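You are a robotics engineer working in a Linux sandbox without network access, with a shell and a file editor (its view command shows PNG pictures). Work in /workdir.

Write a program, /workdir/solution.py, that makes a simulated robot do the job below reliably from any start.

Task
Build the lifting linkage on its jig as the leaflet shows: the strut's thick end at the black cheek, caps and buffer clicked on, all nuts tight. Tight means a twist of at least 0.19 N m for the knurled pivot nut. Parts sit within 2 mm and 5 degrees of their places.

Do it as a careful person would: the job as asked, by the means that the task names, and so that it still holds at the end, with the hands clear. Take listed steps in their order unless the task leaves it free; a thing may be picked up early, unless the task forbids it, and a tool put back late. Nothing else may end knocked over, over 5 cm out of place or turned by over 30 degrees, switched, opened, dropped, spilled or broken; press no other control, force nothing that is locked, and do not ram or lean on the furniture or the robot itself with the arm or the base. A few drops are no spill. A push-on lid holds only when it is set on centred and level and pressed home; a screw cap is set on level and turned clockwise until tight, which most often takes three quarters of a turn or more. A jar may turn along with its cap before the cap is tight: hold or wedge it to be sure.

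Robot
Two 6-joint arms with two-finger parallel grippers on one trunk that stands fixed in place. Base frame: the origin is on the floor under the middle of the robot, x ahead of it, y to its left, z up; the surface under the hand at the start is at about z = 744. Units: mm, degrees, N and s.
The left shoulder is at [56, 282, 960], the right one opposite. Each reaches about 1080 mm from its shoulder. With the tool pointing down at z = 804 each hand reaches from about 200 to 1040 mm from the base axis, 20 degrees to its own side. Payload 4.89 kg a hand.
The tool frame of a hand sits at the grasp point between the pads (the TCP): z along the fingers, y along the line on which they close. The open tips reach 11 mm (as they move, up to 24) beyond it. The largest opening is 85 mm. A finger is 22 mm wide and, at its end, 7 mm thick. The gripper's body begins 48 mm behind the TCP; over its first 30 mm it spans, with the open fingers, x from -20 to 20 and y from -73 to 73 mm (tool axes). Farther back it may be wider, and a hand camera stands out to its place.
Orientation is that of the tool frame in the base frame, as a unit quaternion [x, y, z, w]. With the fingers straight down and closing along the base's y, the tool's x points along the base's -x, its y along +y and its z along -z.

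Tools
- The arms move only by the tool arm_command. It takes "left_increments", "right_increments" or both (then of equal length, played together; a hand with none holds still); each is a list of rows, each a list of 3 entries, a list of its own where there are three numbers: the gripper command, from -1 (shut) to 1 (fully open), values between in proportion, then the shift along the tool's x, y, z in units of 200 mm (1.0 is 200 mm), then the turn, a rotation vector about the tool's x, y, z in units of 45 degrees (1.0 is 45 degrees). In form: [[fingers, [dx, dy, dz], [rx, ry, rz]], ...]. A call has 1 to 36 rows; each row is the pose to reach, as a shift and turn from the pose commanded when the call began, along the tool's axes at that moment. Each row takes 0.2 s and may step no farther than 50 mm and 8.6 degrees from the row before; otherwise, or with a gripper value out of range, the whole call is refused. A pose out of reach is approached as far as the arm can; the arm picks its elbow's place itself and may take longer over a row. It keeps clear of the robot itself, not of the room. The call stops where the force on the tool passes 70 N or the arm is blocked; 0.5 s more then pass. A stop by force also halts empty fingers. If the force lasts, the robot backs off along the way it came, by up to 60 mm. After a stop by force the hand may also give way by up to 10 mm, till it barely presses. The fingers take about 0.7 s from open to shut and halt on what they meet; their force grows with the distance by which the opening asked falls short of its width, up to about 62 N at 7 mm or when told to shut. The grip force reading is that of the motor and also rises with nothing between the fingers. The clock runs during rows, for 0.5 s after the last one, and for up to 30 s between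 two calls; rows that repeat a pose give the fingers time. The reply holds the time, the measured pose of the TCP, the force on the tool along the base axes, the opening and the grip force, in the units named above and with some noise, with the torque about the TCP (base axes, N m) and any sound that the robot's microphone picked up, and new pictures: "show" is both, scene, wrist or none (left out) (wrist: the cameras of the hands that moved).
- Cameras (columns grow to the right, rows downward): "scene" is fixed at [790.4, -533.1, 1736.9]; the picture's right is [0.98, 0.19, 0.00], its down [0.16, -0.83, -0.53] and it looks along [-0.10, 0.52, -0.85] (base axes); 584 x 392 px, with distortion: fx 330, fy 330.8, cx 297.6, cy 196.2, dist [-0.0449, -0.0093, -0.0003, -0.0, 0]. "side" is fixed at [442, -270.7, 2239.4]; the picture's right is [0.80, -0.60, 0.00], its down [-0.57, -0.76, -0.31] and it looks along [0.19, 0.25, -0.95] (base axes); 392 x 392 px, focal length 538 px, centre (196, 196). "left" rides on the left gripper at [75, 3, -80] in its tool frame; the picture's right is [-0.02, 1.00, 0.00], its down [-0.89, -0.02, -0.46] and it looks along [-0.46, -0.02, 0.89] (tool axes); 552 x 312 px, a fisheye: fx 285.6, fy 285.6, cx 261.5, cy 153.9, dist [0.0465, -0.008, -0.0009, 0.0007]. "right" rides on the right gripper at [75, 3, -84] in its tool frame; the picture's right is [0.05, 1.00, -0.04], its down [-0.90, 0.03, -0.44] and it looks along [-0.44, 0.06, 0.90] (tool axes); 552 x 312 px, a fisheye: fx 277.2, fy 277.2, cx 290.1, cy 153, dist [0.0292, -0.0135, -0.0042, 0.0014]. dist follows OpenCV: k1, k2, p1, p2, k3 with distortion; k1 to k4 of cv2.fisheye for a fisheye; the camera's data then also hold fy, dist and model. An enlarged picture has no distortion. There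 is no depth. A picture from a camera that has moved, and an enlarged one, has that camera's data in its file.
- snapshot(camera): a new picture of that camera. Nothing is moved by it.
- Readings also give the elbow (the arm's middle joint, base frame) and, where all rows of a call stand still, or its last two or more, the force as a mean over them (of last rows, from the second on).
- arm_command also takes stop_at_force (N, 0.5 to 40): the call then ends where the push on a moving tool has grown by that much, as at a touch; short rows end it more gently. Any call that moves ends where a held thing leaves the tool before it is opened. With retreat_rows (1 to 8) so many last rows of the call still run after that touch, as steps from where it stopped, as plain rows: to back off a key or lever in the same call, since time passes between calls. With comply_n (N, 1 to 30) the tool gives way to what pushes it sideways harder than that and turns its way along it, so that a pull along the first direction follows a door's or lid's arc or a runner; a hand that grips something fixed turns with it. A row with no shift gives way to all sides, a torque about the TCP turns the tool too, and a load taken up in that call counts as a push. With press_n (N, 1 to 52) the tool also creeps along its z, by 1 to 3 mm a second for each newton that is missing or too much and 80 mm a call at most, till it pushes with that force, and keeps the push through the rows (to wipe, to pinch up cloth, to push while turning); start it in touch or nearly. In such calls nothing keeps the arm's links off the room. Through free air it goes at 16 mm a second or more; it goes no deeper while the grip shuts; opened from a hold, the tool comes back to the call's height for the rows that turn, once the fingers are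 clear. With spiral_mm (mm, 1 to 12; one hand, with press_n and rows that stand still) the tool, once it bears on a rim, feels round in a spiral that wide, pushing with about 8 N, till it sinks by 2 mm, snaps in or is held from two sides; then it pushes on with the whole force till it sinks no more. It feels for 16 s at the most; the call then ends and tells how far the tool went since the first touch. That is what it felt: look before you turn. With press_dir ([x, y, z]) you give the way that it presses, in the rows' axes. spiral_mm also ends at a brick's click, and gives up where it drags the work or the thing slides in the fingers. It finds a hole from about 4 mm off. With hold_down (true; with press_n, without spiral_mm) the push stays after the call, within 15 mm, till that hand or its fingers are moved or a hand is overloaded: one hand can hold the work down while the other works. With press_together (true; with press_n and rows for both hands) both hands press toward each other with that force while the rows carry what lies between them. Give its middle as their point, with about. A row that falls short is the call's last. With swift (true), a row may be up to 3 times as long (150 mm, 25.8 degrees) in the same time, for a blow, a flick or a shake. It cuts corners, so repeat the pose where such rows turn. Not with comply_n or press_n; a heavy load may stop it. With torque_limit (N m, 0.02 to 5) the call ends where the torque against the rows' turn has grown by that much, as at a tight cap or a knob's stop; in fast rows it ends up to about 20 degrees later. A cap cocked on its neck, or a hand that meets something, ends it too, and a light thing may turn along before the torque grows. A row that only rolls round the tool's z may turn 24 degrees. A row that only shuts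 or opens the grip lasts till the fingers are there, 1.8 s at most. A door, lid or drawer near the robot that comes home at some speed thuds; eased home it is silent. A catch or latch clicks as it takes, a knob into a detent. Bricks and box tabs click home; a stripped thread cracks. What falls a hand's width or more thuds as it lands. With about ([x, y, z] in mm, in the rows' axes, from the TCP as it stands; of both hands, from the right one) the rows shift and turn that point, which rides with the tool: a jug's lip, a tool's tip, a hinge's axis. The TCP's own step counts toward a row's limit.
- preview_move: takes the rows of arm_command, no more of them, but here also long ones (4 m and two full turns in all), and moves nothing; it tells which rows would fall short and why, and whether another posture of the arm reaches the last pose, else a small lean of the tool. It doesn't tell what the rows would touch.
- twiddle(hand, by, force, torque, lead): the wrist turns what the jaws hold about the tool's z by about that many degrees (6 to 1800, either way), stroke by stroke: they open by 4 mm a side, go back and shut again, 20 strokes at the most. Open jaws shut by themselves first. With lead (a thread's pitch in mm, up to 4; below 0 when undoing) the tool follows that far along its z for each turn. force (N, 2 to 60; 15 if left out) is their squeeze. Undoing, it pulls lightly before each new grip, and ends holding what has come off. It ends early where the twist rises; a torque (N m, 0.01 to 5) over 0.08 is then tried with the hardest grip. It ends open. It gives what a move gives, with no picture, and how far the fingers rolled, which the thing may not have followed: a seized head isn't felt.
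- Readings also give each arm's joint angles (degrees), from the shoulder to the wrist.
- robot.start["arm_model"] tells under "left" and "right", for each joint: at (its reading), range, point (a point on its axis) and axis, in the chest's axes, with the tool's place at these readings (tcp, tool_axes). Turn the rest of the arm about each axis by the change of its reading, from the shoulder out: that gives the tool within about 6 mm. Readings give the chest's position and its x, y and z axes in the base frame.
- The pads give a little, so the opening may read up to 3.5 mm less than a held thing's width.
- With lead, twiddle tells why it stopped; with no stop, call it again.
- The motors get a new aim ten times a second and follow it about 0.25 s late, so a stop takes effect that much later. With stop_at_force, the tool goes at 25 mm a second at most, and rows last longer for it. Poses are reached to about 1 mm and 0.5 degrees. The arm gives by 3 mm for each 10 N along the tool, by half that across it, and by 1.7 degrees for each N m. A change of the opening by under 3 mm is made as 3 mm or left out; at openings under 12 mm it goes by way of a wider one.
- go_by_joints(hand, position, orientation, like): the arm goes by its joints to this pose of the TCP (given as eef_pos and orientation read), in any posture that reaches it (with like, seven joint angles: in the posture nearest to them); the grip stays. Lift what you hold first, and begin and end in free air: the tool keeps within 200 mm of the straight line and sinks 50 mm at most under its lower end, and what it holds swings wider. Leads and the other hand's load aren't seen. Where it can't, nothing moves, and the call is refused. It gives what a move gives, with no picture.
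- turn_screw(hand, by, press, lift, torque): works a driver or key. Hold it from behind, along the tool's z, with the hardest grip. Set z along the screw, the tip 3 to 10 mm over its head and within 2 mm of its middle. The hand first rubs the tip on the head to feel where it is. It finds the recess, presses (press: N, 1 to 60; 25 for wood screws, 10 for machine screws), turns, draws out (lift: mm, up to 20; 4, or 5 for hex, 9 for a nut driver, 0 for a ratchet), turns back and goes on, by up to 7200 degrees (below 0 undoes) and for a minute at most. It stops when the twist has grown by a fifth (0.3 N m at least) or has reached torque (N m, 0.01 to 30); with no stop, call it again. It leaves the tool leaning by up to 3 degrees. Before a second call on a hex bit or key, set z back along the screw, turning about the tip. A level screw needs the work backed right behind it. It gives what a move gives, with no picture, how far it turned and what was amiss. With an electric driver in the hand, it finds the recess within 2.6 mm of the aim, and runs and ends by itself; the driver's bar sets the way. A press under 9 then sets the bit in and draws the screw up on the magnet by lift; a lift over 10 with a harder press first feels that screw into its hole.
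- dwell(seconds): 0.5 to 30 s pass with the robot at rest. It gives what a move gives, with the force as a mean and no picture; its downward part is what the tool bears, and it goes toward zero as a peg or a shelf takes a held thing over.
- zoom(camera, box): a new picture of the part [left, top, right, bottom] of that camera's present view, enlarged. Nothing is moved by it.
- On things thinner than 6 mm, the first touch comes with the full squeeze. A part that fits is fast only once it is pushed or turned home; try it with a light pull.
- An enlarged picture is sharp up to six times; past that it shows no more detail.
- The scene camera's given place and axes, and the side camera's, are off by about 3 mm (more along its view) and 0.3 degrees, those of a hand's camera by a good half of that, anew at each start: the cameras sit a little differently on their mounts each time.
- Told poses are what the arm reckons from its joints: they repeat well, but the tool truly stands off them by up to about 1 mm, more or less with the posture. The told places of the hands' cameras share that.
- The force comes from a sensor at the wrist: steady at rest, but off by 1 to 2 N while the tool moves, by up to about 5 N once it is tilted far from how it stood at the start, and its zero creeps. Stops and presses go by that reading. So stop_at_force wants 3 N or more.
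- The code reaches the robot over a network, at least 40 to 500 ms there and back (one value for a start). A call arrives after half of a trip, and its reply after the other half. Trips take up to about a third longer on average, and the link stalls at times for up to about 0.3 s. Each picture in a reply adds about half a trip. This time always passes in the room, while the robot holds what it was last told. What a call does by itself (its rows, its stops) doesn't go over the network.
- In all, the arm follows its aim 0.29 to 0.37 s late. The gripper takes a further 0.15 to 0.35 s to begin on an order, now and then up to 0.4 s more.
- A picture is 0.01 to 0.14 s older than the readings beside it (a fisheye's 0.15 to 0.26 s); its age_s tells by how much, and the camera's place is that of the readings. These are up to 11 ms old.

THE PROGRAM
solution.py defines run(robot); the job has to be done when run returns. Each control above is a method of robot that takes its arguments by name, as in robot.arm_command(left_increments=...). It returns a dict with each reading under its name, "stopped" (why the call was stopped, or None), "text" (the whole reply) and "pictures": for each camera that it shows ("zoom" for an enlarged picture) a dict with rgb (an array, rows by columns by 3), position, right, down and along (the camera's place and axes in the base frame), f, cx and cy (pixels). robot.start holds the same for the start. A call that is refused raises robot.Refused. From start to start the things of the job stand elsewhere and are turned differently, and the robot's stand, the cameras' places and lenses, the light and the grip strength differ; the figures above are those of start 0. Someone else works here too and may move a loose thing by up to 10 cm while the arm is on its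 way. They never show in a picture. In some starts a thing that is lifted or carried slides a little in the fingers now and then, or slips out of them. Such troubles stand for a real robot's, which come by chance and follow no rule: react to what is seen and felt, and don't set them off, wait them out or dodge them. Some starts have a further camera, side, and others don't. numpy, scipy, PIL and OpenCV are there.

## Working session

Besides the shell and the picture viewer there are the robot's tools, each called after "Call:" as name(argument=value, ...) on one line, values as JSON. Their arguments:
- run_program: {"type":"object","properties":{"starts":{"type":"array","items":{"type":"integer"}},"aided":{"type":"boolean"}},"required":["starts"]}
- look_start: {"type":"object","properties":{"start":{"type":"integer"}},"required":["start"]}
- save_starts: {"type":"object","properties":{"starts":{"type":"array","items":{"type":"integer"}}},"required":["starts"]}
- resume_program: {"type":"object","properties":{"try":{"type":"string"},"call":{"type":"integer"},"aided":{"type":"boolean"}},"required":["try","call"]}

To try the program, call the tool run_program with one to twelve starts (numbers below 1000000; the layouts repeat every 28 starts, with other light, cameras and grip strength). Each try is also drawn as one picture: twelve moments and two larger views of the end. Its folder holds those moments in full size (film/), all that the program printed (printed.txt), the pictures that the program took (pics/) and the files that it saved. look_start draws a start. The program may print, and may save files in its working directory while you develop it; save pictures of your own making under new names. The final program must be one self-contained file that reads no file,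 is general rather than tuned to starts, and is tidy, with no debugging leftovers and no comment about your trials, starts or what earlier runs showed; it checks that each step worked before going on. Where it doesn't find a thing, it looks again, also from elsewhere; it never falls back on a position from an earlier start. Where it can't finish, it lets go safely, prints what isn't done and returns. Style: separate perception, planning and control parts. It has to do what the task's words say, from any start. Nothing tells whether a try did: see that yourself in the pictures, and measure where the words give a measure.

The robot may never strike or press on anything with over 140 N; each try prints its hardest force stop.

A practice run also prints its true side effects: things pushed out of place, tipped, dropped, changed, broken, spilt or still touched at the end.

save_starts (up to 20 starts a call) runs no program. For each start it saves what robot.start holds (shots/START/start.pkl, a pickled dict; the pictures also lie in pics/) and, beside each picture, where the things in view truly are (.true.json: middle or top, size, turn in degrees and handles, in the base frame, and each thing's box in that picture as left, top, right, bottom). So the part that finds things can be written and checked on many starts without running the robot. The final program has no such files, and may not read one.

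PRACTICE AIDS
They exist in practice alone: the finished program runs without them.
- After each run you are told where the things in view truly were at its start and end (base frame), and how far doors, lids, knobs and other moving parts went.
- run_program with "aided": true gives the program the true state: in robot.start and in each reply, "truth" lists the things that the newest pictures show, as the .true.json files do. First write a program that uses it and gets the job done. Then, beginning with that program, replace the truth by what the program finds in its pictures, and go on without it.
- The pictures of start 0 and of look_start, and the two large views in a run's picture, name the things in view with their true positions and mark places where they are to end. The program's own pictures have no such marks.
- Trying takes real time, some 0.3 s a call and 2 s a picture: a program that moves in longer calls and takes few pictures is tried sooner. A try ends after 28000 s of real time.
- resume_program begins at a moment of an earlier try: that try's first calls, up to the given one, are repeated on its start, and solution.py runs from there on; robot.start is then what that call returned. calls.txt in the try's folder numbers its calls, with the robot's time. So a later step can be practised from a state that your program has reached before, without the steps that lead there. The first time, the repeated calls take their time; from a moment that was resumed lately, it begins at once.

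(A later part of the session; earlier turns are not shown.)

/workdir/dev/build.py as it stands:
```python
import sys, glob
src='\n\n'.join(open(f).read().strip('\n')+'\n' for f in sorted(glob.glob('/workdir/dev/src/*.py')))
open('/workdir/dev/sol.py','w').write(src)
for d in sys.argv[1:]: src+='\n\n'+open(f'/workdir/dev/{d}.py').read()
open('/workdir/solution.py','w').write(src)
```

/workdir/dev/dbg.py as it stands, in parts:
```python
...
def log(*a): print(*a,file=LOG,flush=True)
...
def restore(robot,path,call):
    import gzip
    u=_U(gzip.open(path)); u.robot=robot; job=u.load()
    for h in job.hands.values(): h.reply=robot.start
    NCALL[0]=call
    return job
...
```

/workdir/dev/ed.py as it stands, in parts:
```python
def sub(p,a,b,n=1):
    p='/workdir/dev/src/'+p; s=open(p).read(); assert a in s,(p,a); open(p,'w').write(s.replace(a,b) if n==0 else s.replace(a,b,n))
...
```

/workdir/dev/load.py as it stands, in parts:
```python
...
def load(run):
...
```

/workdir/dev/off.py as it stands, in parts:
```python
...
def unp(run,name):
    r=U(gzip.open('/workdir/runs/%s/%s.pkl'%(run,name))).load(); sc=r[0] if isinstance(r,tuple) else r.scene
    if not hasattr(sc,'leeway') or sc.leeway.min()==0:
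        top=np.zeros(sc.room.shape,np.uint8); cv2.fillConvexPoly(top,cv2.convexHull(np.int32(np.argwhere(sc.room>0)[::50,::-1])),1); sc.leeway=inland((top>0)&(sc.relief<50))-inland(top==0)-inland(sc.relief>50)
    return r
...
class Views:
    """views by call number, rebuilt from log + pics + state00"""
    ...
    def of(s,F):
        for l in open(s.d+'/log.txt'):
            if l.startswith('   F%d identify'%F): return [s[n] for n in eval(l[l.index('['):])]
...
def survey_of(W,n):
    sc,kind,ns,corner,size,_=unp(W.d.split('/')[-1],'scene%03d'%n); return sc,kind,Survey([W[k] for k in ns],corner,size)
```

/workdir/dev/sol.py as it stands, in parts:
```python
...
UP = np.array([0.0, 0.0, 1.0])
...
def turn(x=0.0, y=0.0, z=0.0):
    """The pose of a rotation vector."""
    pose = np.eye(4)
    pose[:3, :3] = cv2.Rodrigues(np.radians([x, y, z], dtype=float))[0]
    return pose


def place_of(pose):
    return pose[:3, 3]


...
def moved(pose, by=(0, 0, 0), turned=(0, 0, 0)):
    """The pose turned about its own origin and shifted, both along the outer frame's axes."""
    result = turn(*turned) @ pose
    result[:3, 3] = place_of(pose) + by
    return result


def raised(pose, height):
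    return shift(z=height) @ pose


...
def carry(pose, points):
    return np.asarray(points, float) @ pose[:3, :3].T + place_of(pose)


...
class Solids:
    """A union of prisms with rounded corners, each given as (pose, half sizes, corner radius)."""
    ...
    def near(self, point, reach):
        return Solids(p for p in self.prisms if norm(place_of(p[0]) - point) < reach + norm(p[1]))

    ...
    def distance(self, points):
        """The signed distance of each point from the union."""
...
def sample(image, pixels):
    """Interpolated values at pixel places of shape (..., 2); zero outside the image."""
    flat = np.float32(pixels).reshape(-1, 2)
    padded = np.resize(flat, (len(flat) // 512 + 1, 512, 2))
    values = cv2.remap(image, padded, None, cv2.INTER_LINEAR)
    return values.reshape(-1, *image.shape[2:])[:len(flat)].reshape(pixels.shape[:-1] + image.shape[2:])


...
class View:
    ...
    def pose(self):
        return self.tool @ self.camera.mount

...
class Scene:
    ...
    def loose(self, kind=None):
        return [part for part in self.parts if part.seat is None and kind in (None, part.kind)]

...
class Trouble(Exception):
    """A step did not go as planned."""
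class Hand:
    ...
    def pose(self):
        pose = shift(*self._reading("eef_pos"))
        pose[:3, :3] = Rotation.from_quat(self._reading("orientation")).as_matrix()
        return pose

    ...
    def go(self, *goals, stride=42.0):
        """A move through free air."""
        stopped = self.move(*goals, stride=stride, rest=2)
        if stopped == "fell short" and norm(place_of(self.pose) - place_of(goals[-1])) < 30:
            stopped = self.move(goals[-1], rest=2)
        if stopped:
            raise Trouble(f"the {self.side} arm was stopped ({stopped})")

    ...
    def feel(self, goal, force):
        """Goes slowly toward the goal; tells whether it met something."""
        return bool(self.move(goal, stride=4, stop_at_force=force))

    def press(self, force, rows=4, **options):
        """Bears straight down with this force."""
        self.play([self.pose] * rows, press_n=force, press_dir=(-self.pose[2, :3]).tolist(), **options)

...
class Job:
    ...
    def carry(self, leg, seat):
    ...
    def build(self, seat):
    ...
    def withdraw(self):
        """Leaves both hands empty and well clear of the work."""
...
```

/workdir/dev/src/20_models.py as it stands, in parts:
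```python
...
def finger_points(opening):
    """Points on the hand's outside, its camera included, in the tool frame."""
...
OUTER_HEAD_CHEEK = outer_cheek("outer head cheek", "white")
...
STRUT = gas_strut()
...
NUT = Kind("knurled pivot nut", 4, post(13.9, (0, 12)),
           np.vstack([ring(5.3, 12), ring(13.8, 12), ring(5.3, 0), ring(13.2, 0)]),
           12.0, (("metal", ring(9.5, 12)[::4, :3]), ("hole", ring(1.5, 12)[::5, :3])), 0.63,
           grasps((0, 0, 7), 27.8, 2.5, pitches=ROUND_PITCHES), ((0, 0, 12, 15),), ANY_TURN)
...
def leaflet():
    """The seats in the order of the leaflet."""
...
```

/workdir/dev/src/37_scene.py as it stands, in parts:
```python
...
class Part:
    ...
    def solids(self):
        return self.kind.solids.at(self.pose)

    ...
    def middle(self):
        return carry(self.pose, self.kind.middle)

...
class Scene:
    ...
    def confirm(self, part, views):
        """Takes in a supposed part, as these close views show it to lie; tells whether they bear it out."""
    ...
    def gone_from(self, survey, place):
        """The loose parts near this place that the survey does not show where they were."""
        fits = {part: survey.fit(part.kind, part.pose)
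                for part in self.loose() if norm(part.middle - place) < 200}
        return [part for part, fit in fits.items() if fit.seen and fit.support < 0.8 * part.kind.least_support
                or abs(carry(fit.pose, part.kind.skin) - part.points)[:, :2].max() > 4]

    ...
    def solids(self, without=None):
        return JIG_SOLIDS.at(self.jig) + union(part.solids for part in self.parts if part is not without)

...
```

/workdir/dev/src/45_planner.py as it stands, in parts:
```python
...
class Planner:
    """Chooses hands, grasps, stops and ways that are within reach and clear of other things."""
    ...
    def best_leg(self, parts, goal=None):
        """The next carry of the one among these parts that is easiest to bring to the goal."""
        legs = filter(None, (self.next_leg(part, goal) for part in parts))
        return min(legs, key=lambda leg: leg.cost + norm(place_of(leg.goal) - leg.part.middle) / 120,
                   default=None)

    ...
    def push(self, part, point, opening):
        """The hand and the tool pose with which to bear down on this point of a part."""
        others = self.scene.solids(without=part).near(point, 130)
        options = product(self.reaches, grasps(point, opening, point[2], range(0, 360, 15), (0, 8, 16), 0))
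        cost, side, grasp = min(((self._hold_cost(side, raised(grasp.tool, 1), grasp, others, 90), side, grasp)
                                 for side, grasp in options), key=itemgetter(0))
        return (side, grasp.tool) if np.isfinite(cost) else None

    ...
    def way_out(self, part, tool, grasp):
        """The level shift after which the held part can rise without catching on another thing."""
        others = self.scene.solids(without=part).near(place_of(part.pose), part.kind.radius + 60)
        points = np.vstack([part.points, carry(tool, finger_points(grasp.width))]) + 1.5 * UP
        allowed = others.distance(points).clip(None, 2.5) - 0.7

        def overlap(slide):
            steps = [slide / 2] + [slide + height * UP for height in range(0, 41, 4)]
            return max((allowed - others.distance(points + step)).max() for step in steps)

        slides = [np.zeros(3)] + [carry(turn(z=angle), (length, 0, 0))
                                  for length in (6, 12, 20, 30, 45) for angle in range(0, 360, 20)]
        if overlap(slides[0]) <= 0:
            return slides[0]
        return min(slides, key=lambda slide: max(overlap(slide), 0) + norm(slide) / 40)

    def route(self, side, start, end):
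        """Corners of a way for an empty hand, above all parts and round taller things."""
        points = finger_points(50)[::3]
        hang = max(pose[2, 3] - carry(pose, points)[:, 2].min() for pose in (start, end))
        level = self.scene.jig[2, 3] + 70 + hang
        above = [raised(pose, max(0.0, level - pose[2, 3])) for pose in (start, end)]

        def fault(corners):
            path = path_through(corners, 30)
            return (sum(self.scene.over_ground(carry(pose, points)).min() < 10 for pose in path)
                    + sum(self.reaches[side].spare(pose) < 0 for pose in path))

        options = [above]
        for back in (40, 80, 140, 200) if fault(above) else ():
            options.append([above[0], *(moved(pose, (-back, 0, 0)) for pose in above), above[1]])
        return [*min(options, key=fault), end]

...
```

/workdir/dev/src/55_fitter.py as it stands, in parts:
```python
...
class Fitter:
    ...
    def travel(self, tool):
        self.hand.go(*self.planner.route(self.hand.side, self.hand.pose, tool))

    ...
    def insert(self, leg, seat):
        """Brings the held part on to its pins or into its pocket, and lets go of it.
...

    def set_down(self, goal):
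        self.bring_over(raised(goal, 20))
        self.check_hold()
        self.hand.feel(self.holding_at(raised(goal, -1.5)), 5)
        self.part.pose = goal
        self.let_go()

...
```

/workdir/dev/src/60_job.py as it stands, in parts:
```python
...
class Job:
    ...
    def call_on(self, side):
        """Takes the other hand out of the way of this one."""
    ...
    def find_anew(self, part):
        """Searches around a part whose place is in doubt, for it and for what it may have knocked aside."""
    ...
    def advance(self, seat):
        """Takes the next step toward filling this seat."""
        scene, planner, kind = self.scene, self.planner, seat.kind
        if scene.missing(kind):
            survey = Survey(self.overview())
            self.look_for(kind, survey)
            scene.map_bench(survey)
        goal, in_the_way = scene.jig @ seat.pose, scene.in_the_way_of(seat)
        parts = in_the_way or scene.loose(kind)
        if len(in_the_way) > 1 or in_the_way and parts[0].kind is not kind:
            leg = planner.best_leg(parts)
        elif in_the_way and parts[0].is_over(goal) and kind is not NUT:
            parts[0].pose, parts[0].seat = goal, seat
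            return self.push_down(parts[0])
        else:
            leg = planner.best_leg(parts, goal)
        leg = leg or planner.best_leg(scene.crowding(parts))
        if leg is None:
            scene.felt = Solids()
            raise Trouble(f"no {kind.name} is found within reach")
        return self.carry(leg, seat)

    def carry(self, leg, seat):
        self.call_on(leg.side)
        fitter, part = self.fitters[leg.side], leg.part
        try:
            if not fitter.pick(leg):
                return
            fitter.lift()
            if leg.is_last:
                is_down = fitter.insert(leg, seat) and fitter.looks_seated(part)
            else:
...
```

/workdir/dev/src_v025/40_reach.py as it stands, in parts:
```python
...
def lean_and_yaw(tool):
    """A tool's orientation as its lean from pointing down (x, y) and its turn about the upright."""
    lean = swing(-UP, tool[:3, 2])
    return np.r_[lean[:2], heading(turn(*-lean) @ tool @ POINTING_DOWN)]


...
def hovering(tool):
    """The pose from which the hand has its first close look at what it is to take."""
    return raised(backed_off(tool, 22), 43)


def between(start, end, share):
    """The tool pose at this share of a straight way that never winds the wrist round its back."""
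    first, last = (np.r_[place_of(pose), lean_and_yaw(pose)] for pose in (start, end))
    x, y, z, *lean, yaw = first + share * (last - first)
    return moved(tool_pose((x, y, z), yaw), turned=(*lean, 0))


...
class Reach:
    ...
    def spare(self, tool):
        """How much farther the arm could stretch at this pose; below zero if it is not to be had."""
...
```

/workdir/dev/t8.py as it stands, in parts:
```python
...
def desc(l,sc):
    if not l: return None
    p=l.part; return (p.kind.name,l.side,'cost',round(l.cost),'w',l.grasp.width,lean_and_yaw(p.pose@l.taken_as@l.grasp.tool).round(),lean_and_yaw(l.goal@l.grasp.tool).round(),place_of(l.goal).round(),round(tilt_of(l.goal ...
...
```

```bash
cd /workdir/dev && cat > t13.py <<'EOF'
from off import *
for d in sorted(glob.glob('/workdir/runs/02[0135]_*')):
    run=d.split('/')[-1]; W=None; out=[]
    for f in sorted(glob.glob(d+'/scene*.pkl')):
        n=int(f.split('scene')[-1][:-4]); sc,kind,ns,corner,size,_=unp(run,'scene%03d'%n)
        if len(ns)!=3: continue
        try: W=W or Views(run); sc,kind,S=survey_of(W,n)
        except Exception as e: break
        place=np.r_[corner+280,sc.bench+20]
        for p in sc.loose():
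            if norm(p.middle-place)<200:
                fit=S.fit(p.kind,p.pose); dd=abs(carry(fit.pose,p.kind.skin)-p.points)[:,:2].max()
                out.append('%d%s:%.1f'%(n,p.kind.name.split()[-1],dd) if dd>1.8 else '.')
    if out: print(run,' '.join(out))
EOF
python3 t13.py
```

```text
020_start1 . . . . . . . . . . . . . . . . . . . . . . . . . . . . . . . . . . . . . . . . . . . .
020_start17 . . . . . . . . . . . . . . . . . . . . . 665buffer:3.4 .
020_start18 71cheek:1.8 . . . . . . . . . . . . . . . . .
020_start4 . . . . . . . . . . . . . . . . . . . . . . . . . . . .
020_start5 . . . . . . . . . . . . . . . . . . . . . . . . . . . . . .
020_start6 . . . . . . . . . . . . . . . . . . . . .
021_start12 . . . .
023_start11 . .
023_start13 .
023_start4 . . . . .
025_start17 . . .
025_start29 .
025_start33 . . . . .
025_start36 117strut:1.9 .
025_start5 336bar:3.7 . .
```

```bash
cd /workdir/dev && cat > /tmp/e2.py <<'EOF'
import sys; sys.path.insert(0,'/workdir/dev')
from ed import *
sub('37_scene.py','[:, :2].max() > 4]','[:, :2].max() > 3]')
sub('45_planner.py','''    def route(self, side, start, end):''','''    def drag(self, part):
        """A hand, its pose on top of a part that no grasp gets at, and a shift that draws the part into the open."""
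        scene = self.scene
        touch = self.push(part, np.r_[part.middle[:2], part.points[:, 2].max()], 0)
        if touch is None:
            return None
        side, tool = touch
        others = scene.solids(without=part).near(part.middle, part.kind.radius + 100)
        points = np.vstack([part.points, carry(tool, finger_points(0))]) + 3 * UP
        allowed = others.distance(points).clip(None, 2.5) - 0.7

        def is_open(slide):
            return (all((others.distance(points + share * slide) > allowed).all() for share in np.r_[0.1:1:10j])
                    and sample(scene.leeway, (part.points + slide)[:, :2] - scene.corner).min() > 15
                    and self.reaches[side].spare(hovering(moved(tool, slide))) > 5)

        def closeness(slide):
            return np.exp(-others.distance(points + slide) / 15).mean() + norm(slide) / 2000

        slide = min(filter(is_open, slides((15, 25, 40, 60))), key=closeness, default=None)
        return None if slide is None else (side, tool, slide)

    def route(self, side, start, end):''')
sub('45_planner.py','''        slides = [np.zeros(3)] + [carry(turn(z=angle), (length, 0, 0))
                                  for length in (6, 12, 20, 30, 45) for angle in range(0, 360, 20)]
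        if overlap(slides[0]) <= 0:
            return slides[0]
        return min(slides, key=lambda slide: max(overlap(slide), 0) + norm(slide) / 40)
''','''        stay = np.zeros(3)
        if overlap(stay) <= 0:
            return stay
        return min([stay, *slides((6, 12, 20, 30, 45))], key=lambda slide: max(overlap(slide), 0) + norm(slide) / 40)
''')
sub('40_reach.py','''def between(start''','''def slides(lengths):
    """Level shifts of these lengths, all round."""
    return [carry(turn(z=angle), (length, 0, 0)) for length in lengths for angle in range(0, 360, 20)]


def between(start''')
sub('55_fitter.py','''    def set_down(self, goal):''','''    def drag(self, tool, slide):
        """Draws along whatever the fingertips meet at about this pose."""
        hand = self.hand
        hand.asked_opening = 0
        self.travel(raised(tool, 20))
        if hand.feel(raised(tool, -20), 5):
            hand.press(8)
            hand.feel(moved(hand.pose, slide - 2 * UP), 20)
        hand.go(raised(hand.pose, 45), stride=15)

    def set_down(self, goal):''')
sub('60_job.py','''        if leg is None:
            scene.felt = Solids()
            raise Trouble(f"no {kind.name} is found within reach")
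        return self.carry(leg, seat)
''','''        if leg:
            return self.carry(leg, seat)
        scene.felt = Solids()
        for part in parts:
            if drag := planner.drag(part):
                side, tool, slide = drag
                self.call_on(side)
                self.fitters[side].drag(tool, slide)
                return self.find_anew(part)
        raise Trouble(f"no {kind.name} is found within reach")
''')
EOF
python3 /tmp/e2.py && python3 build.py dbg nonut && cat > t14.py <<'EOF'
from t8 import *
W=Views('025_start33'); 
for n,F in ((107,28),(151,31),(201,35)):
    sc,kind,S=survey_of(W,n); t=time.time(); pose=pickle.load(open(W.d+'/fits.pkl','rb'))[F]['guess']
    ok=sc.confirm(Part(kind,pose),W.of(F)); print(ok,'%.1fs'%(time.time()-t))
    pl=Planner(sc,W.job.planner.reaches); t=time.time(); print(desc(pl.best_leg(sc.loose(STRUT),sc.jig@leaflet()[2].pose),sc),'%.1fs'%(time.time()-t))
W=Views('025_start5'); sc,kind,S=survey_of(W,603); F=pickle.load(open(W.d+'/fits.pkl','rb'))[232]
sc.confirm(Part(kind,F['guess']),W.of(232)); pl=Planner(sc,W.job.planner.reaches); t=time.time(); d=pl.drag(sc.parts[-1]); print(d[0],place_of(d[1]),lean_and_yaw(d[1]),d[2],'%.1fs'%(time.time()-t))
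p=sc.parts[-1]; p.pose=moved(p.pose,d[2]); print(desc(pl.best_leg([p],sc.jig@leaflet()[13].pose),sc))
EOF
ls ../runs/025_start33 | grep scene | head -3; python3 t14.py; tail -4 ../runs/025_start5/calls.txt | cut -c1-150
```

```text
scene107.pkl
scene151.pkl
scene201.pkl
   INSPECT gas strut [ 503. -265.  753.] sup 0.64 n 1764 tilt 85 z 1.0 True True True
True 8.2s
('gas strut', 'right', 'cost', 60, 'w', 18.6, array([ -0.,   5., -86.]), array([10., -1., -3.]), array([805., -61., 762.]), 70, np.float64(9.7)) 10.7s
   INSPECT gas strut [ 503. -265.  753.] sup 0.64 n 1798 tilt 85 z 0.5 True True True
True 8.6s
('gas strut', 'right', 'cost', 60, 'w', 18.6, array([ -0.,   5., -86.]), array([10., -1., -3.]), array([805., -61., 762.]), 70, np.float64(9.7)) 10.7s
   INSPECT gas strut [ 503. -265.  752.] sup 0.65 n 1759 tilt 84 z 0.0 True True True
True 8.1s
('gas strut', 'right', 'cost', 60, 'w', 18.6, array([ -0.,   4., -86.]), array([10., -1., -3.]), array([805., -61., 762.]), 70, np.float64(9.7)) 10.6s
   INSPECT outer head cheek [ 745. -281.  742.] sup 0.94 n 558 tilt 0 z -0.3 True True True
right [ 745.47 -280.97  774.1 ] [ 0. -0.  0.] [  6.95 -39.39   0.  ] 0.4s
('outer head cheek', 'right', 'cost', 1, 'w', 56, array([ 0.,  0., -2.]), array([-0., -0., -3.]), array([ 759., -179.,  786.]), 0, np.float64(43.6))
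607 1100.7 s zoom
608 1104.6 s arm_command
609 1104.7 s zoom
610 1113.6 s arm_command
```

```bash
cd /workdir/dev && cat > drv.py <<'EOF'
def go(robot):
    job=restore(robot,'/workdir/runs/025_start5/state13.pkl',609)
    job.at_work='right'
    job.scene.loose(OUTER_HEAD_CHEEK)[0].pose=pickle.load(open('/workdir/runs/025_start5/fits.pkl','rb'))[232]['pose']
    job.build(job.todo[0])
    sc=job.scene
    for part in sc.loose(NUT)[:1]:
        side,tool,slide=job.planner.drag(part); log('DRAG',part.middle,slide)
        job.call_on(side); job.fitters[side].drag(tool,slide); job.find_anew(part)
    job.withdraw()
EOF
python3 build.py dbg drv
```

```text
(no output)
```

Call:
resume_program(try="025_start5", call=609)

```text
start 5: the program ran to its end; ended at 1217 s after 57 calls; force stops 0; side effects: none; picture: runs/026_start5/film.png
truly, at the start (base frame, mm): pinned column cheek middle [793.0, 235.0, 771.0], turned 105.0 degrees; outer column cheek middle [793.0, 383.0, 759.0], turned -31.0 degrees; flanged bush middle [610.0, -35.0, 755.0], turned -100.0 degrees; flanged bush middle [624.0, -104.0, 755.0], turned -74.0 degrees; pinned head cheek middle [816.0, -289.0, 771.0], turned -76.0 degrees; outer head cheek middle [673.0, -422.0, 759.0], turned -51.0 degrees; flanged bush middle [691.0, -259.0, 755.0], turned -102.0 degrees; flanged bush middle [559.0, -441.0, 755.0], turned -95.0 degrees; gas strut middle [516.0, -264.0, 752.0], turned -84.0 degrees; linkage bar middle [555.0, 118.0, 754.0], turned -105.0 degrees; linkage bar middle [644.0, 183.0, 754.0], turned -110.0 degrees; eye cap middle [604.0, -236.0, 747.0], turned -163.0 degrees; knurled pivot nut middle [640.0, -322.0, 749.0], turned -115.0 degrees; knurled pivot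 nut middle [618.0, 335.0, 749.0], turned -26.0 degrees; eye cap middle [537.0, 310.0, 747.0], turned 88.0 degrees; knurled pivot nut middle [575.0, -550.0, 749.0], turned -85.0 degrees
truly, at the end (base frame, mm): pinned column cheek middle [775.0, 101.0, 781.0], turned -93.0 degrees; outer column cheek middle [776.0, 101.0, 790.0], turned -93.0 degrees; flanged bush middle [817.0, 98.0, 773.0], turned -88.0 degrees; flanged bush middle [734.0, 103.0, 773.0], turned -94.0 degrees; pinned head cheek middle [759.0, -179.0, 781.0], turned -93.0 degrees; outer head cheek middle [760.0, -179.0, 790.0], turned -94.0 degrees; flanged bush middle [718.0, -177.0, 773.0], turned 180.0 degrees; flanged bush middle [801.0, -182.0, 773.0], turned -113.0 degrees; gas strut middle [767.0, -39.0, 772.0], turned -89.0 degrees; linkage bar middle [810.0, -42.0, 775.0], turned -93.0 degrees; linkage bar middle [726.0, -37.0, 775.0], turned -93.0 degrees; eye cap middle [770.0, -162.0, 781.0], turned 148.0 degrees; knurled pivot nut middle [640.0, -322.0, 749.0], turned -115.0 degrees; knurled pivot nut middle [630.0, 344.0, 749.0], turned -26.0 degrees; eye cap middle [764.0, 83.0, 781.0], turned 25.0 degrees; knurled pivot nut middle [575.0, -550.0, 749.0], turned -85.0 degrees
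```

```bash
cd /workdir && grep -v "^   F" runs/026_start5/log.txt | cut -c1-210
```

```text
SEAT 13 outer head cheek on its pins call 609 cpu 1 {} t= 1104.7
TROUBLE Trouble ('there is no way to its seat',)
  #610 arm r rows 16  t 1110.2 r3 p [745.5, -280.9, 794.0] F [-1.5, -0.5, 0.5] M [0.08, -0.18, -0.01] o 0.0 25.8 
  #611 arm r rows 10 {'stop_at_force': 5.0} t 1112.4 r2 p [745.8, -280.9, 774.5] F [-0.9, -0.2, 1.9] M [0.08, -0.12, -0.01] o 0.0 22.1 stopped in row 8 (right hand): the force on the tool changed by as much as 
  #612 arm r rows 4 {'press_n': 8.0, 'press_dir': [0.0, 0.0, 1.0]} t 1113.9 r2 p [745.5, -280.8, 774.4] F [-2.2, -0.7, 7.5] M [0.09, -0.02, 0.0] o 0.0 22.0 
  #613 arm r rows 11 {'stop_at_force': 20.0} t 1116.9 r4 p [752.9, -319.3, 774.3] F [-2.0, 1.9, 10.6] M [0.03, -0.07, -0.03] o 0.0 22.3 
  #614 arm r rows 5  t 1118.7 r2 p [752.1, -320.4, 814.1] F [-1.1, -0.9, -0.4] M [0.13, -0.14, -0.03] o 0.0 25.7 
  #615 arm r rows 10  t 1121.5 r1 p [656.2, -352.5, 1042.1] F [-1.4, -0.2, -0.8] M [0.02, -0.16, -0.03] o 84.7 0.1 
  #617 arm r rows 8  t 1124.0 r1 p [655.2, -210.8, 1042.8] F [-1.4, -1.0, -0.1] M [0.13, -0.2, -0.05] o 84.7 0.2 
  #619 arm r rows 8  t 1126.5 r1 p [765.0, -280.3, 1043.0] F [-2.0, -0.5, -0.3] M [0.06, -0.27, -0.04] o 84.7 0.1 
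   SUSPECTS 620 [[752.0, -320.0, 743.0], [738.0, -89.0, 755.0], [760.0, -184.0, 782.0], [778.0, -321.0, 742.0]]
  #621 arm r rows 16  t 1132.5 r3 p [756.4, -294.7, 909.8] F [-0.8, -0.1, 0.9] M [0.01, -0.08, -0.02] o 84.7 0.0 
  #623 arm r rows 14  t 1136.2 r2 p [727.9, -311.3, 909.0] F [-1.0, 0.3, 0.2] M [-0.02, -0.12, -0.01] o 84.7 0.1 
  #625 arm r rows 15  t 1140.2 r2 p [739.6, -342.8, 908.8] F [-1.0, 0.0, 0.3] M [0.0, -0.11, 0.0] o 84.7 0.1 
   INSPECT outer head cheek [ 752. -320.  742.] sup 0.94 n 558 tilt 0 z -0.2 True True True
 LEG right outer head cheek last cost 0.8 w 56 [ 752. -320.  742.] [-0. -0. -3.] -> [ 758.9 -178.8  786.1] [-0. -0. -3.]
  #627 arm r rows 15  t 1147.2 r4 p [752.2, -319.3, 828.6] F [-0.8, -0.7, 1.2] M [0.1, -0.08, 0.0] o 62.6 0.1 
  #629 arm r rows 5  t 1149.2 r1 p [752.5, -320.0, 785.9] F [-1.4, -0.3, 0.7] M [0.04, -0.17, -0.02] o 62.6 0.0 
  #631 arm r rows 6 {'stop_at_force': 6.0} t 1151.4 r1 p [752.7, -320.1, 763.2] F [-1.1, -0.1, 0.9] M [0.01, -0.13, -0.01] o 62.6 0.1 
  #632 arm r rows 2  t 1153.8 r2 p [752.6, -320.1, 763.2] F [-1.3, -0.2, 1.6] M [0.0, -0.29, -0.01] o 56.0 31.7 
  #634 arm r rows 5  t 1155.8 r2 p [752.7, -320.2, 788.2] F [-1.3, -0.5, -1.0] M [0.08, -0.16, -0.03] o 56.0 32.1 
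  #636 arm r rows 11  t 1159.1 r3 p [759.8, -178.9, 845.2] F [-0.9, -0.6, -0.6] M [0.1, -0.11, -0.02] o 56.0 31.9 
  #639 arm r rows 3  t 1160.8 r1 p [759.6, -179.8, 832.6] F [-0.6, -0.1, -0.1] M [0.04, -0.06, 0.0] o 56.0 31.6 
  #640 arm r rows 3  t 1162.2 r1 p [759.9, -179.1, 833.2] F [-0.9, -0.9, -1.0] M [0.15, -0.11, -0.01] o 56.0 31.5 
   gap 26.25
  #641 arm r rows 7 {'stop_at_force': 8.0} t 1164.3 r5 p [760.2, -179.1, 811.9] F [-1.9, -0.5, -1.2] M [0.13, -0.14, 0.0] o 56.0 32.0 stopped in row 7 (right hand): the force on the tool changed by as much as w
   gap 4.95
   gap 4.95
  #642 arm r rows 8 {'press_n': 15.0, 'press_dir': [-0.01, 0.01, 1.0]} t 1166.7 r17 p [760.2, -178.8, 806.4] F [-5.4, -1.3, 13.5] M [0.12, -0.18, 0.02] o 56.0 31.9 
  #643 arm r rows 4 {'press_n': 2.0, 'press_dir': [-0.01, 0.0, 1.0]} t 1168.3 r13 p [760.1, -178.8, 806.4] F [-1.2, -0.2, 0.6] M [0.06, -0.16, -0.02] o 56.0 32.2 
   gap -0.55
   gap -0.55
  #644 arm r rows 2  t 1169.8 r6 p [760.1, -178.8, 806.4] F [-1.0, -0.1, 0.9] M [0.04, -0.13, -0.01] o 63.3 0.0 
  #645 arm r rows 5  t 1171.6 r1 p [759.7, -178.9, 841.3] F [-0.8, -0.5, -0.7] M [0.08, -0.1, -0.02] o 63.3 0.1 
DRAG [618.7  334.9  748.44] [11.49  9.64  0.  ]
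  #648 arm r rows 16  t 1176.0 r2 p [420.2, -561.0, 1088.1] F [-1.2, -0.3, 0.3] M [0.04, -0.13, -0.03] o 63.3 0.1 
  #649 arm l rows 15  t 1180.8 r2 p [619.0, 335.0, 799.0] F [-0.4, -0.1, 0.8] M [0.02, -0.08, -0.01] o 0.0 23.8 
  #650 arm l rows 11 {'stop_at_force': 5.0} t 1183.1 r2 p [619.1, 334.9, 778.6] F [-0.1, 0.2, 1.5] M [-0.02, -0.12, -0.02] o 0.0 23.9 stopped in row 8 (left hand): the force on the tool changed by as much as wa
  #651 arm l rows 4 {'press_n': 8.0, 'press_dir': [0.0, 0.0, 1.0]} t 1184.6 r2 p [619.0, 334.9, 778.6] F [-2.0, 0.2, 8.3] M [0.01, -0.03, -0.05] o 0.0 22.2 
  #652 arm l rows 4 {'stop_at_force': 20.0} t 1186.2 r2 p [630.5, 343.9, 778.5] F [-3.5, -3.0, 12.3] M [-0.06, 0.0, -0.02] o 0.0 22.1 
  #653 arm l rows 5  t 1188.0 r1 p [630.4, 344.5, 819.1] F [-0.3, -0.2, 0.5] M [0.03, -0.05, -0.05] o 0.0 24.2 
  #654 arm l rows 10  t 1190.8 r1 p [528.4, 263.6, 1042.3] F [-0.7, -0.1, 0.8] M [0.02, -0.16, -0.04] o 85.0 0.0 
  #656 arm l rows 8  t 1193.3 r1 p [528.9, 404.6, 1042.4] F [-0.9, -0.2, 1.3] M [0.02, -0.19, -0.03] o 85.0 0.1 
  #658 arm l rows 8  t 1195.8 r1 p [638.7, 334.8, 1043.1] F [-0.6, 0.1, 1.0] M [-0.02, -0.14, -0.03] o 85.0 0.0 
   SUSPECTS 659 [[630.0, 344.0, 742.0], [703.0, 160.0, 745.0], [841.0, 153.0, 752.0], [826.0, 157.0, 767.0]]
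  #660 arm l rows 16  t 1201.5 r2 p [628.6, 362.5, 848.5] F [-0.2, 0.1, 0.5] M [0.01, -0.03, -0.02] o 85.0 0.1 
  #662 arm l rows 14  t 1205.3 r2 p [613.8, 346.4, 849.3] F [-0.2, -0.2, 0.7] M [0.04, -0.03, -0.04] o 85.0 0.1 
  #664 arm l rows 15  t 1209.2 r2 p [624.5, 327.3, 849.5] F [-0.8, -0.3, 0.5] M [0.05, -0.12, -0.04] o 85.0 0.0 
   INSPECT knurled pivot nut [630. 344. 742.] sup 0.64 n 231 tilt 0 z -0.5 True True True
  #666 arm l rows 14  t 1216.5 r3 p [419.8, 560.4, 1090.2] F [-0.4, -0.3, 0.6] M [0.05, -0.08, -0.05] o 85.0 0.1 
END real 129 cpu 13 mem 224
```

```bash
cd /workdir/dev && python3 build.py dbg
```

```text
(no output)
```

Call:
run_program(starts=[30,32,33,34,35,37,39])

```text
start 30: the program ran to its end; ended at 1512 s after 633 calls; force stops 0; side effects: none; picture: runs/027_start30/film.png
truly, at the start (base frame, mm): pinned column cheek middle [700.0, 305.0, 772.0], turned -76.0 degrees; outer column cheek middle [715.0, -375.0, 759.0], turned 48.0 degrees; flanged bush middle [467.0, 59.0, 756.0], turned 70.0 degrees; flanged bush middle [538.0, -384.0, 756.0], turned -7.0 degrees; pinned head cheek middle [777.0, -263.0, 772.0], turned -114.0 degrees; outer head cheek middle [781.0, 429.0, 759.0], turned -25.0 degrees; flanged bush middle [621.0, -483.0, 756.0], turned 147.0 degrees; flanged bush middle [617.0, -343.0, 756.0], turned 34.0 degrees; gas strut middle [494.0, -136.0, 764.0], turned -91.0 degrees; linkage bar middle [534.0, 204.0, 755.0], turned -95.0 degrees; linkage bar middle [584.0, 147.0, 755.0], turned -93.0 degrees; eye cap middle [583.0, 393.0, 748.0], turned 114.0 degrees; knurled pivot nut middle [541.0, -275.0, 750.0], turned 109.0 degrees; knurled pivot nut middle [669.0, 461.0, 750.0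], turned -25.0 degrees; eye cap middle [592.0, -233.0, 748.0], turned -110.0 degrees; knurled pivot nut middle [498.0, -465.0, 750.0], turned 133.0 degrees
truly, at the end (base frame, mm): pinned column cheek middle [727.0, 157.0, 782.0], turned -93.0 degrees; outer column cheek middle [727.0, 157.0, 791.0], turned 87.0 degrees; flanged bush middle [769.0, 155.0, 774.0], turned 66.0 degrees; flanged bush middle [756.0, -125.0, 774.0], turned -26.0 degrees; pinned head cheek middle [714.0, -123.0, 782.0], turned -93.0 degrees; outer head cheek middle [714.0, -123.0, 791.0], turned -93.0 degrees; flanged bush middle [672.0, -120.0, 774.0], turned 144.0 degrees; flanged bush middle [686.0, 160.0, 774.0], turned 32.0 degrees; gas strut middle [721.0, 17.0, 773.0], turned -88.0 degrees; linkage bar middle [679.0, 20.0, 776.0], turned -93.0 degrees; linkage bar middle [763.0, 15.0, 776.0], turned -93.0 degrees; eye cap middle [716.0, 140.0, 782.0], turned 21.0 degrees; knurled pivot nut middle [685.0, 159.0, 801.0], turned 98.0 degrees; knurled pivot nut middle [769.0, 155.0, 801.0], turned -36.0 degrees; eye cap middle [725.0, -105.0, 782.0], turned -143.0 degrees; knurled pivot nut middle [672.0, -121.0, 801.0], turned 121.0 degrees

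start 32: the program ran to its end; ended at 1302 s after 683 calls; force stops 1, the hardest at 89 N; side effects: none; picture: runs/027_start32/film.png
truly, at the start (base frame, mm): pinned column cheek middle [922.0, 187.0, 770.0], turned -108.0 degrees; outer column cheek middle [661.0, -438.0, 758.0], turned -19.0 degrees; flanged bush middle [572.0, -70.0, 755.0], turned -84.0 degrees; flanged bush middle [543.0, -226.0, 755.0], turned 97.0 degrees; pinned head cheek middle [642.0, -299.0, 770.0], turned 74.0 degrees; outer head cheek middle [860.0, 331.0, 758.0], turned 137.0 degrees; flanged bush middle [553.0, -109.0, 755.0], turned -104.0 degrees; flanged bush middle [448.0, -419.0, 755.0], turned 60.0 degrees; gas strut middle [474.0, -195.0, 762.0], turned -106.0 degrees; linkage bar middle [570.0, 196.0, 753.0], turned -114.0 degrees; linkage bar middle [643.0, 137.0, 753.0], turned -98.0 degrees; eye cap middle [605.0, -127.0, 747.0], turned 164.0 degrees; knurled pivot nut middle [739.0, 326.0, 748.0], turned 169.0 degrees; knurled pivot nut middle [657.0, 461.0, 748.0], turned -4.0 degrees; eye cap middle [489.0, -385.0, 747.0], turned -166.0 degrees; knurled pivot nut middle [532.0, -304.0, 748.0], turned 66.0 degrees
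truly, at the end (base frame, mm): pinned column cheek middle [760.0, 78.0, 780.0], turned -102.0 degrees; outer column cheek middle [760.0, 78.0, 789.0], turned -102.0 degrees; flanged bush middle [802.0, 70.0, 773.0], turned -125.0 degrees; flanged bush middle [745.0, -205.0, 773.0], turned 70.0 degrees; pinned head cheek middle [704.0, -196.0, 780.0], turned -102.0 degrees; outer head cheek middle [704.0, -196.0, 789.0], turned 78.0 degrees; flanged bush middle [720.0, 87.0, 773.0], turned -130.0 degrees; flanged bush middle [663.0, -187.0, 773.0], turned 48.0 degrees; gas strut middle [733.0, -59.0, 771.0], turned -97.0 degrees; linkage bar middle [774.0, -67.0, 774.0], turned -102.0 degrees; linkage bar middle [692.0, -50.0, 774.0], turned -102.0 degrees; eye cap middle [747.0, 63.0, 780.0], turned 91.0 degrees; knurled pivot nut middle [802.0, 70.0, 799.0], turned 159.0 degrees; knurled pivot nut middle [719.0, 87.0, 799.0], turned -12.0 degrees; eye cap middle [718.0, -180.0, 780.0], turned -179.0 degrees; knurled pivot nut middle [745.0, -204.0, 799.0], turned 55.0 degrees

start 33: the program ran to its end; ended at 1195 s after 644 calls; force stops 0; side effects: none; picture: runs/027_start33/film.png
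truly, at the start (base frame, mm): pinned column cheek middle [793.0, 235.0, 771.0], turned 105.0 degrees; outer column cheek middle [793.0, 383.0, 759.0], turned -31.0 degrees; flanged bush middle [610.0, -35.0, 755.0], turned -100.0 degrees; flanged bush middle [624.0, -104.0, 755.0], turned -74.0 degrees; pinned head cheek middle [816.0, -289.0, 771.0], turned -76.0 degrees; outer head cheek middle [673.0, -422.0, 759.0], turned -51.0 degrees; flanged bush middle [691.0, -259.0, 755.0], turned -102.0 degrees; flanged bush middle [559.0, -441.0, 755.0], turned -95.0 degrees; gas strut middle [503.0, -264.0, 752.0], turned -86.0 degrees; linkage bar middle [555.0, 118.0, 754.0], turned -105.0 degrees; linkage bar middle [644.0, 183.0, 754.0], turned -110.0 degrees; eye cap middle [604.0, -236.0, 747.0], turned -163.0 degrees; knurled pivot nut middle [640.0, -322.0, 749.0], turned -115.0 degrees; knurled pivot nut middle [618.0, 335.0, 749.0], turned -26.0 degrees; eye cap middle [537.0, 310.0, 747.0], turned 88.0 degrees; knurled pivot nut middle [575.0, -550.0, 749.0], turned -85.0 degrees
truly, at the end (base frame, mm): pinned column cheek middle [775.0, 101.0, 781.0], turned -93.0 degrees; outer column cheek middle [775.0, 101.0, 790.0], turned -94.0 degrees; flanged bush middle [818.0, 99.0, 773.0], turned -87.0 degrees; flanged bush middle [734.0, 103.0, 773.0], turned -92.0 degrees; pinned head cheek middle [759.0, -179.0, 781.0], turned -93.0 degrees; outer head cheek middle [759.0, -178.0, 790.0], turned -93.0 degrees; flanged bush middle [801.0, -181.0, 773.0], turned 165.0 degrees; flanged bush middle [717.0, -176.0, 773.0], turned -58.0 degrees; gas strut middle [767.0, -39.0, 772.0], turned -89.0 degrees; linkage bar middle [726.0, -36.0, 775.0], turned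 -93.0 degrees; linkage bar middle [810.0, -41.0, 775.0], turned -93.0 degrees; eye cap middle [770.0, -161.0, 781.0], turned 148.0 degrees; knurled pivot nut middle [733.0, 103.0, 800.0], turned 154.0 degrees; knurled pivot nut middle [817.0, 99.0, 800.0], turned -36.0 degrees; eye cap middle [764.0, 84.0, 781.0], turned 24.0 degrees; knurled pivot nut middle [575.0, -550.0, 749.0], turned -85.0 degrees
Stopped: the nut does not get tight. Not done: knurled pivot nut on the front column pin, knurled pivot nut on the rear head pin, knurled pivot nut on the front head pin.

start 34: the program ran to its end; ended at 362 s after 201 calls; force stops 0; side effects: none; picture: runs/027_start34/film.png
truly, at the start (base frame, mm): pinned column cheek middle [890.0, 132.0, 775.0], turned 87.0 degrees; outer column cheek middle [935.0, 239.0, 762.0], turned 16.0 degrees; flanged bush middle [631.0, -419.0, 760.0], turned -55.0 degrees; flanged bush middle [720.0, -365.0, 760.0], turned -142.0 degrees; pinned head cheek middle [803.0, -431.0, 775.0], turned 58.0 degrees; outer head cheek middle [746.0, -543.0, 762.0], turned -22.0 degrees; flanged bush middle [594.0, -121.0, 760.0], turned -61.0 degrees; flanged bush middle [695.0, -108.0, 760.0], turned 99.0 degrees; gas strut middle [583.0, -306.0, 767.0], turned -117.0 degrees; linkage bar middle [675.0, 54.0, 758.0], turned -107.0 degrees; linkage bar middle [743.0, 92.0, 758.0], turned -108.0 degrees; eye cap middle [795.0, 396.0, 752.0], turned 95.0 degrees; knurled pivot nut middle [670.0, -293.0, 753.0], turned -88.0 degrees; knurled pivot nut middle [747.0, 314.0, 753.0], turned -86.0 degrees; eye cap middle [630.0, -354.0, 752.0], turned -79.0 degrees; knurled pivot nut middle [544.0, -484.0, 753.0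], turned -147.0 degrees
truly, at the end (base frame, mm): pinned column cheek middle [877.0, 9.0, 785.0], turned -104.0 degrees; outer column cheek middle [935.0, 239.0, 762.0], turned 16.0 degrees; flanged bush middle [631.0, -419.0, 760.0], turned -55.0 degrees; flanged bush middle [720.0, -365.0, 760.0], turned -142.0 degrees; pinned head cheek middle [808.0, -263.0, 785.0], turned -104.0 degrees; outer head cheek middle [746.0, -543.0, 762.0], turned -22.0 degrees; flanged bush middle [594.0, -121.0, 760.0], turned -61.0 degrees; flanged bush middle [695.0, -108.0, 760.0], turned 99.0 degrees; gas strut middle [843.0, -127.0, 776.0], turned -100.0 degrees; linkage bar middle [675.0, 54.0, 758.0], turned -107.0 degrees; linkage bar middle [743.0, 92.0, 758.0], turned -108.0 degrees; eye cap middle [823.0, -248.0, 785.0], turned 66.0 degrees; knurled pivot nut middle [670.0, -293.0, 753.0], turned -88.0 degrees; knurled pivot nut middle [747.0, 314.0, 753.0], turned -86.0 degrees; eye cap middle [863.0, -6.0, 786.0], turned -3.0 degrees; knurled pivot nut middle [544.0, -484.0, 753.0], turned -147.0 degrees
Stopped: no buffer is found within reach. Not done: buffer on its peg, flanged bush on the rear column pin, flanged bush on the front column pin, flanged bush on the rear head pin, flanged bush on the front head pin, linkage bar on the rear bushes, linkage bar on the front bushes, outer column cheek on its pins, outer head cheek on its pins, knurled pivot nut on the rear column pin, knurled pivot nut on the front column pin, knurled pivot nut on the rear head pin, knurled pivot nut on the front head pin.

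start 35: the program ran to its end; ended at 1461 s after 642 calls; force stops 0; side effects: none; picture: runs/027_start35/film.png
truly, at the start (base frame, mm): pinned column cheek middle [911.0, -341.0, 773.0], turned -95.0 degrees; outer column cheek middle [923.0, 311.0, 761.0], turned 36.0 degrees; flanged bush middle [810.0, 160.0, 758.0], turned 64.0 degrees; flanged bush middle [728.0, -79.0, 758.0], turned -93.0 degrees; pinned head cheek middle [919.0, 190.0, 773.0], turned 74.0 degrees; outer head cheek middle [901.0, -462.0, 761.0], turned 95.0 degrees; flanged bush middle [729.0, -151.0, 758.0], turned 40.0 degrees; flanged bush middle [755.0, -346.0, 758.0], turned 146.0 degrees; gas strut middle [646.0, -229.0, 765.0], turned -95.0 degrees; linkage bar middle [656.0, 134.0, 756.0], turned -101.0 degrees; linkage bar middle [740.0, 127.0, 756.0], turned -98.0 degrees; eye cap middle [666.0, 337.0, 750.0], turned 25.0 degrees; knurled pivot nut middle [731.0, -236.0, 751.0], turned 109.0 degrees; knurled pivot nut middle [924.0, 431.0, 751.0], turned -32.0 degrees; eye cap middle [723.0, -280.0, 750.0], turned -11.0 degrees; knurled pivot nut middle [606.0, -426.0, 751.0], turned -3.0 degrees
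truly, at the end (base frame, mm): pinned column cheek middle [871.0, 64.0, 783.0], turned -94.0 degrees; outer column cheek middle [871.0, 64.0, 792.0], turned 86.0 degrees; flanged bush middle [913.0, 61.0, 776.0], turned 0.0 degrees; flanged bush middle [829.0, 67.0, 776.0], turned -97.0 degrees; pinned head cheek middle [853.0, -216.0, 783.0], turned -94.0 degrees; outer head cheek middle [853.0, -215.0, 792.0], turned 86.0 degrees; flanged bush middle [895.0, -219.0, 776.0], turned 20.0 degrees; flanged bush middle [811.0, -213.0, 776.0], turned 142.0 degrees; gas strut middle [862.0, -76.0, 774.0], turned -89.0 degrees; linkage bar middle [821.0, -73.0, 777.0], turned -94.0 degrees; linkage bar middle [905.0, -79.0, 777.0], turned -94.0 degrees; eye cap middle [860.0, 47.0, 783.0], turned -39.0 degrees; knurled pivot nut middle [829.0, 67.0, 802.0], turned 128.0 degrees; knurled pivot nut middle [913.0, 61.0, 802.0], turned -57.0 degrees; eye cap middle [864.0, -198.0, 783.0], turned -75.0 degrees; knurled pivot nut middle [895.0, -218.0, 802.0], turned -15.0 degrees

start 37: the program ran to its end; ended at 993 s after 524 calls; force stops 0; side effects: none; picture: runs/027_start37/film.png
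truly, at the start (base frame, mm): pinned column cheek middle [768.0, 203.0, 765.0], turned 86.0 degrees; outer column cheek middle [830.0, 295.0, 752.0], turned -86.0 degrees; flanged bush middle [660.0, -148.0, 749.0], turned -152.0 degrees; flanged bush middle [643.0, -202.0, 749.0], turned 159.0 degrees; pinned head cheek middle [856.0, -330.0, 765.0], turned -85.0 degrees; outer head cheek middle [800.0, -489.0, 752.0], turned -6.0 degrees; flanged bush middle [545.0, -396.0, 749.0], turned -16.0 degrees; flanged bush middle [573.0, -549.0, 749.0], turned 54.0 degrees; gas strut middle [594.0, -240.0, 756.0], turned -94.0 degrees; linkage bar middle [574.0, 158.0, 747.0], turned -91.0 degrees; linkage bar middle [643.0, 76.0, 747.0], turned -94.0 degrees; eye cap middle [702.0, -415.0, 741.0], turned -95.0 degrees; knurled pivot nut middle [652.0, 304.0, 742.0], turned 21.0 degrees; knurled pivot nut middle [681.0, 369.0, 742.0], turned 123.0 degrees; eye cap middle [666.0, -364.0, 741.0], turned 58.0 degrees; knurled pivot nut middle [792.0, -393.0, 742.0], turned 3.0 degrees
truly, at the end (base frame, mm): pinned column cheek middle [812.0, 52.0, 775.0], turned -93.0 degrees; outer column cheek middle [812.0, 52.0, 784.0], turned -93.0 degrees; flanged bush middle [854.0, 51.0, 767.0], turned -170.0 degrees; flanged bush middle [770.0, 54.0, 767.0], turned 142.0 degrees; pinned head cheek middle [801.0, -227.0, 775.0], turned -92.0 degrees; outer head cheek middle [801.0, -227.0, 784.0], turned -93.0 degrees; flanged bush middle [844.0, -229.0, 767.0], turned -33.0 degrees; flanged bush middle [760.0, -226.0, 767.0], turned 53.0 degrees; gas strut middle [807.0, -87.0, 765.0], turned -87.0 degrees; linkage bar middle [765.0, -86.0, 768.0], turned -92.0 degrees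; linkage bar middle [849.0, -89.0, 768.0], turned -92.0 degrees; eye cap middle [812.0, -210.0, 775.0], turned -118.0 degrees; knurled pivot nut middle [854.0, 51.0, 794.0], turned -2.0 degrees; knurled pivot nut middle [681.0, 369.0, 742.0], turned 123.0 degrees; eye cap middle [801.0, 35.0, 775.0], turned -4.0 degrees; knurled pivot nut middle [792.0, -393.0, 742.0], turned 3.0 degrees
Stopped: the nut does not get tight. Not done: knurled pivot nut on the rear column pin, knurled pivot nut on the front column pin, knurled pivot nut on the rear head pin, knurled pivot nut on the front head pin.

start 39: the program ran to its end; ended at 1285 s after 658 calls; force stops 0; side effects: none; picture: runs/027_start39/film.png
truly, at the start (base frame, mm): pinned column cheek middle [700.0, 358.0, 772.0], turned -65.0 degrees; outer column cheek middle [713.0, 477.0, 759.0], turned -68.0 degrees; flanged bush middle [842.0, -291.0, 756.0], turned 46.0 degrees; flanged bush middle [984.0, -70.0, 756.0], turned 64.0 degrees; pinned head cheek middle [834.0, -182.0, 772.0], turned -80.0 degrees; outer head cheek middle [936.0, -262.0, 759.0], turned 75.0 degrees; flanged bush middle [562.0, 43.0, 756.0], turned -66.0 degrees; flanged bush middle [681.0, -312.0, 756.0], turned -177.0 degrees; gas strut middle [603.0, -131.0, 763.0], turned -74.0 degrees; linkage bar middle [548.0, 292.0, 754.0], turned 99.0 degrees; linkage bar middle [666.0, 105.0, 754.0], turned -67.0 degrees; eye cap middle [840.0, -342.0, 748.0], turned 44.0 degrees; knurled pivot nut middle [618.0, 601.0, 749.0], turned 14.0 degrees; knurled pivot nut middle [689.0, -87.0, 749.0], turned -174.0 degrees; eye cap middle [747.0, -133.0, 748.0], turned 13.0 degrees; knurled pivot nut middle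 [756.0, -302.0, 749.0], turned -112.0 degrees
truly, at the end (base frame, mm): pinned column cheek middle [769.0, 237.0, 782.0], turned -78.0 degrees; outer column cheek middle [769.0, 237.0, 791.0], turned -78.0 degrees; flanged bush middle [870.0, -28.0, 774.0], turned 28.0 degrees; flanged bush middle [789.0, -46.0, 774.0], turned 61.0 degrees; pinned head cheek middle [830.0, -37.0, 782.0], turned -78.0 degrees; outer head cheek middle [829.0, -37.0, 791.0], turned 102.0 degrees; flanged bush middle [810.0, 245.0, 774.0], turned -69.0 degrees; flanged bush middle [728.0, 228.0, 774.0], turned -164.0 degrees; gas strut middle [799.0, 100.0, 772.0], turned -73.0 degrees; linkage bar middle [759.0, 91.0, 775.0], turned 103.0 degrees; linkage bar middle [841.0, 108.0, 775.0], turned -78.0 degrees; eye cap middle [836.0, -17.0, 781.0], turned -4.0 degrees; knurled pivot nut middle [789.0, -46.0, 801.0], turned -4.0 degrees; knurled pivot nut middle [728.0, 228.0, 801.0], turned 170.0 degrees; eye cap middle [763.0, 217.0, 781.0], turned -79.0 degrees; knurled pivot nut middle [871.0, -28.0, 801.0], turned -112.0 degrees
```

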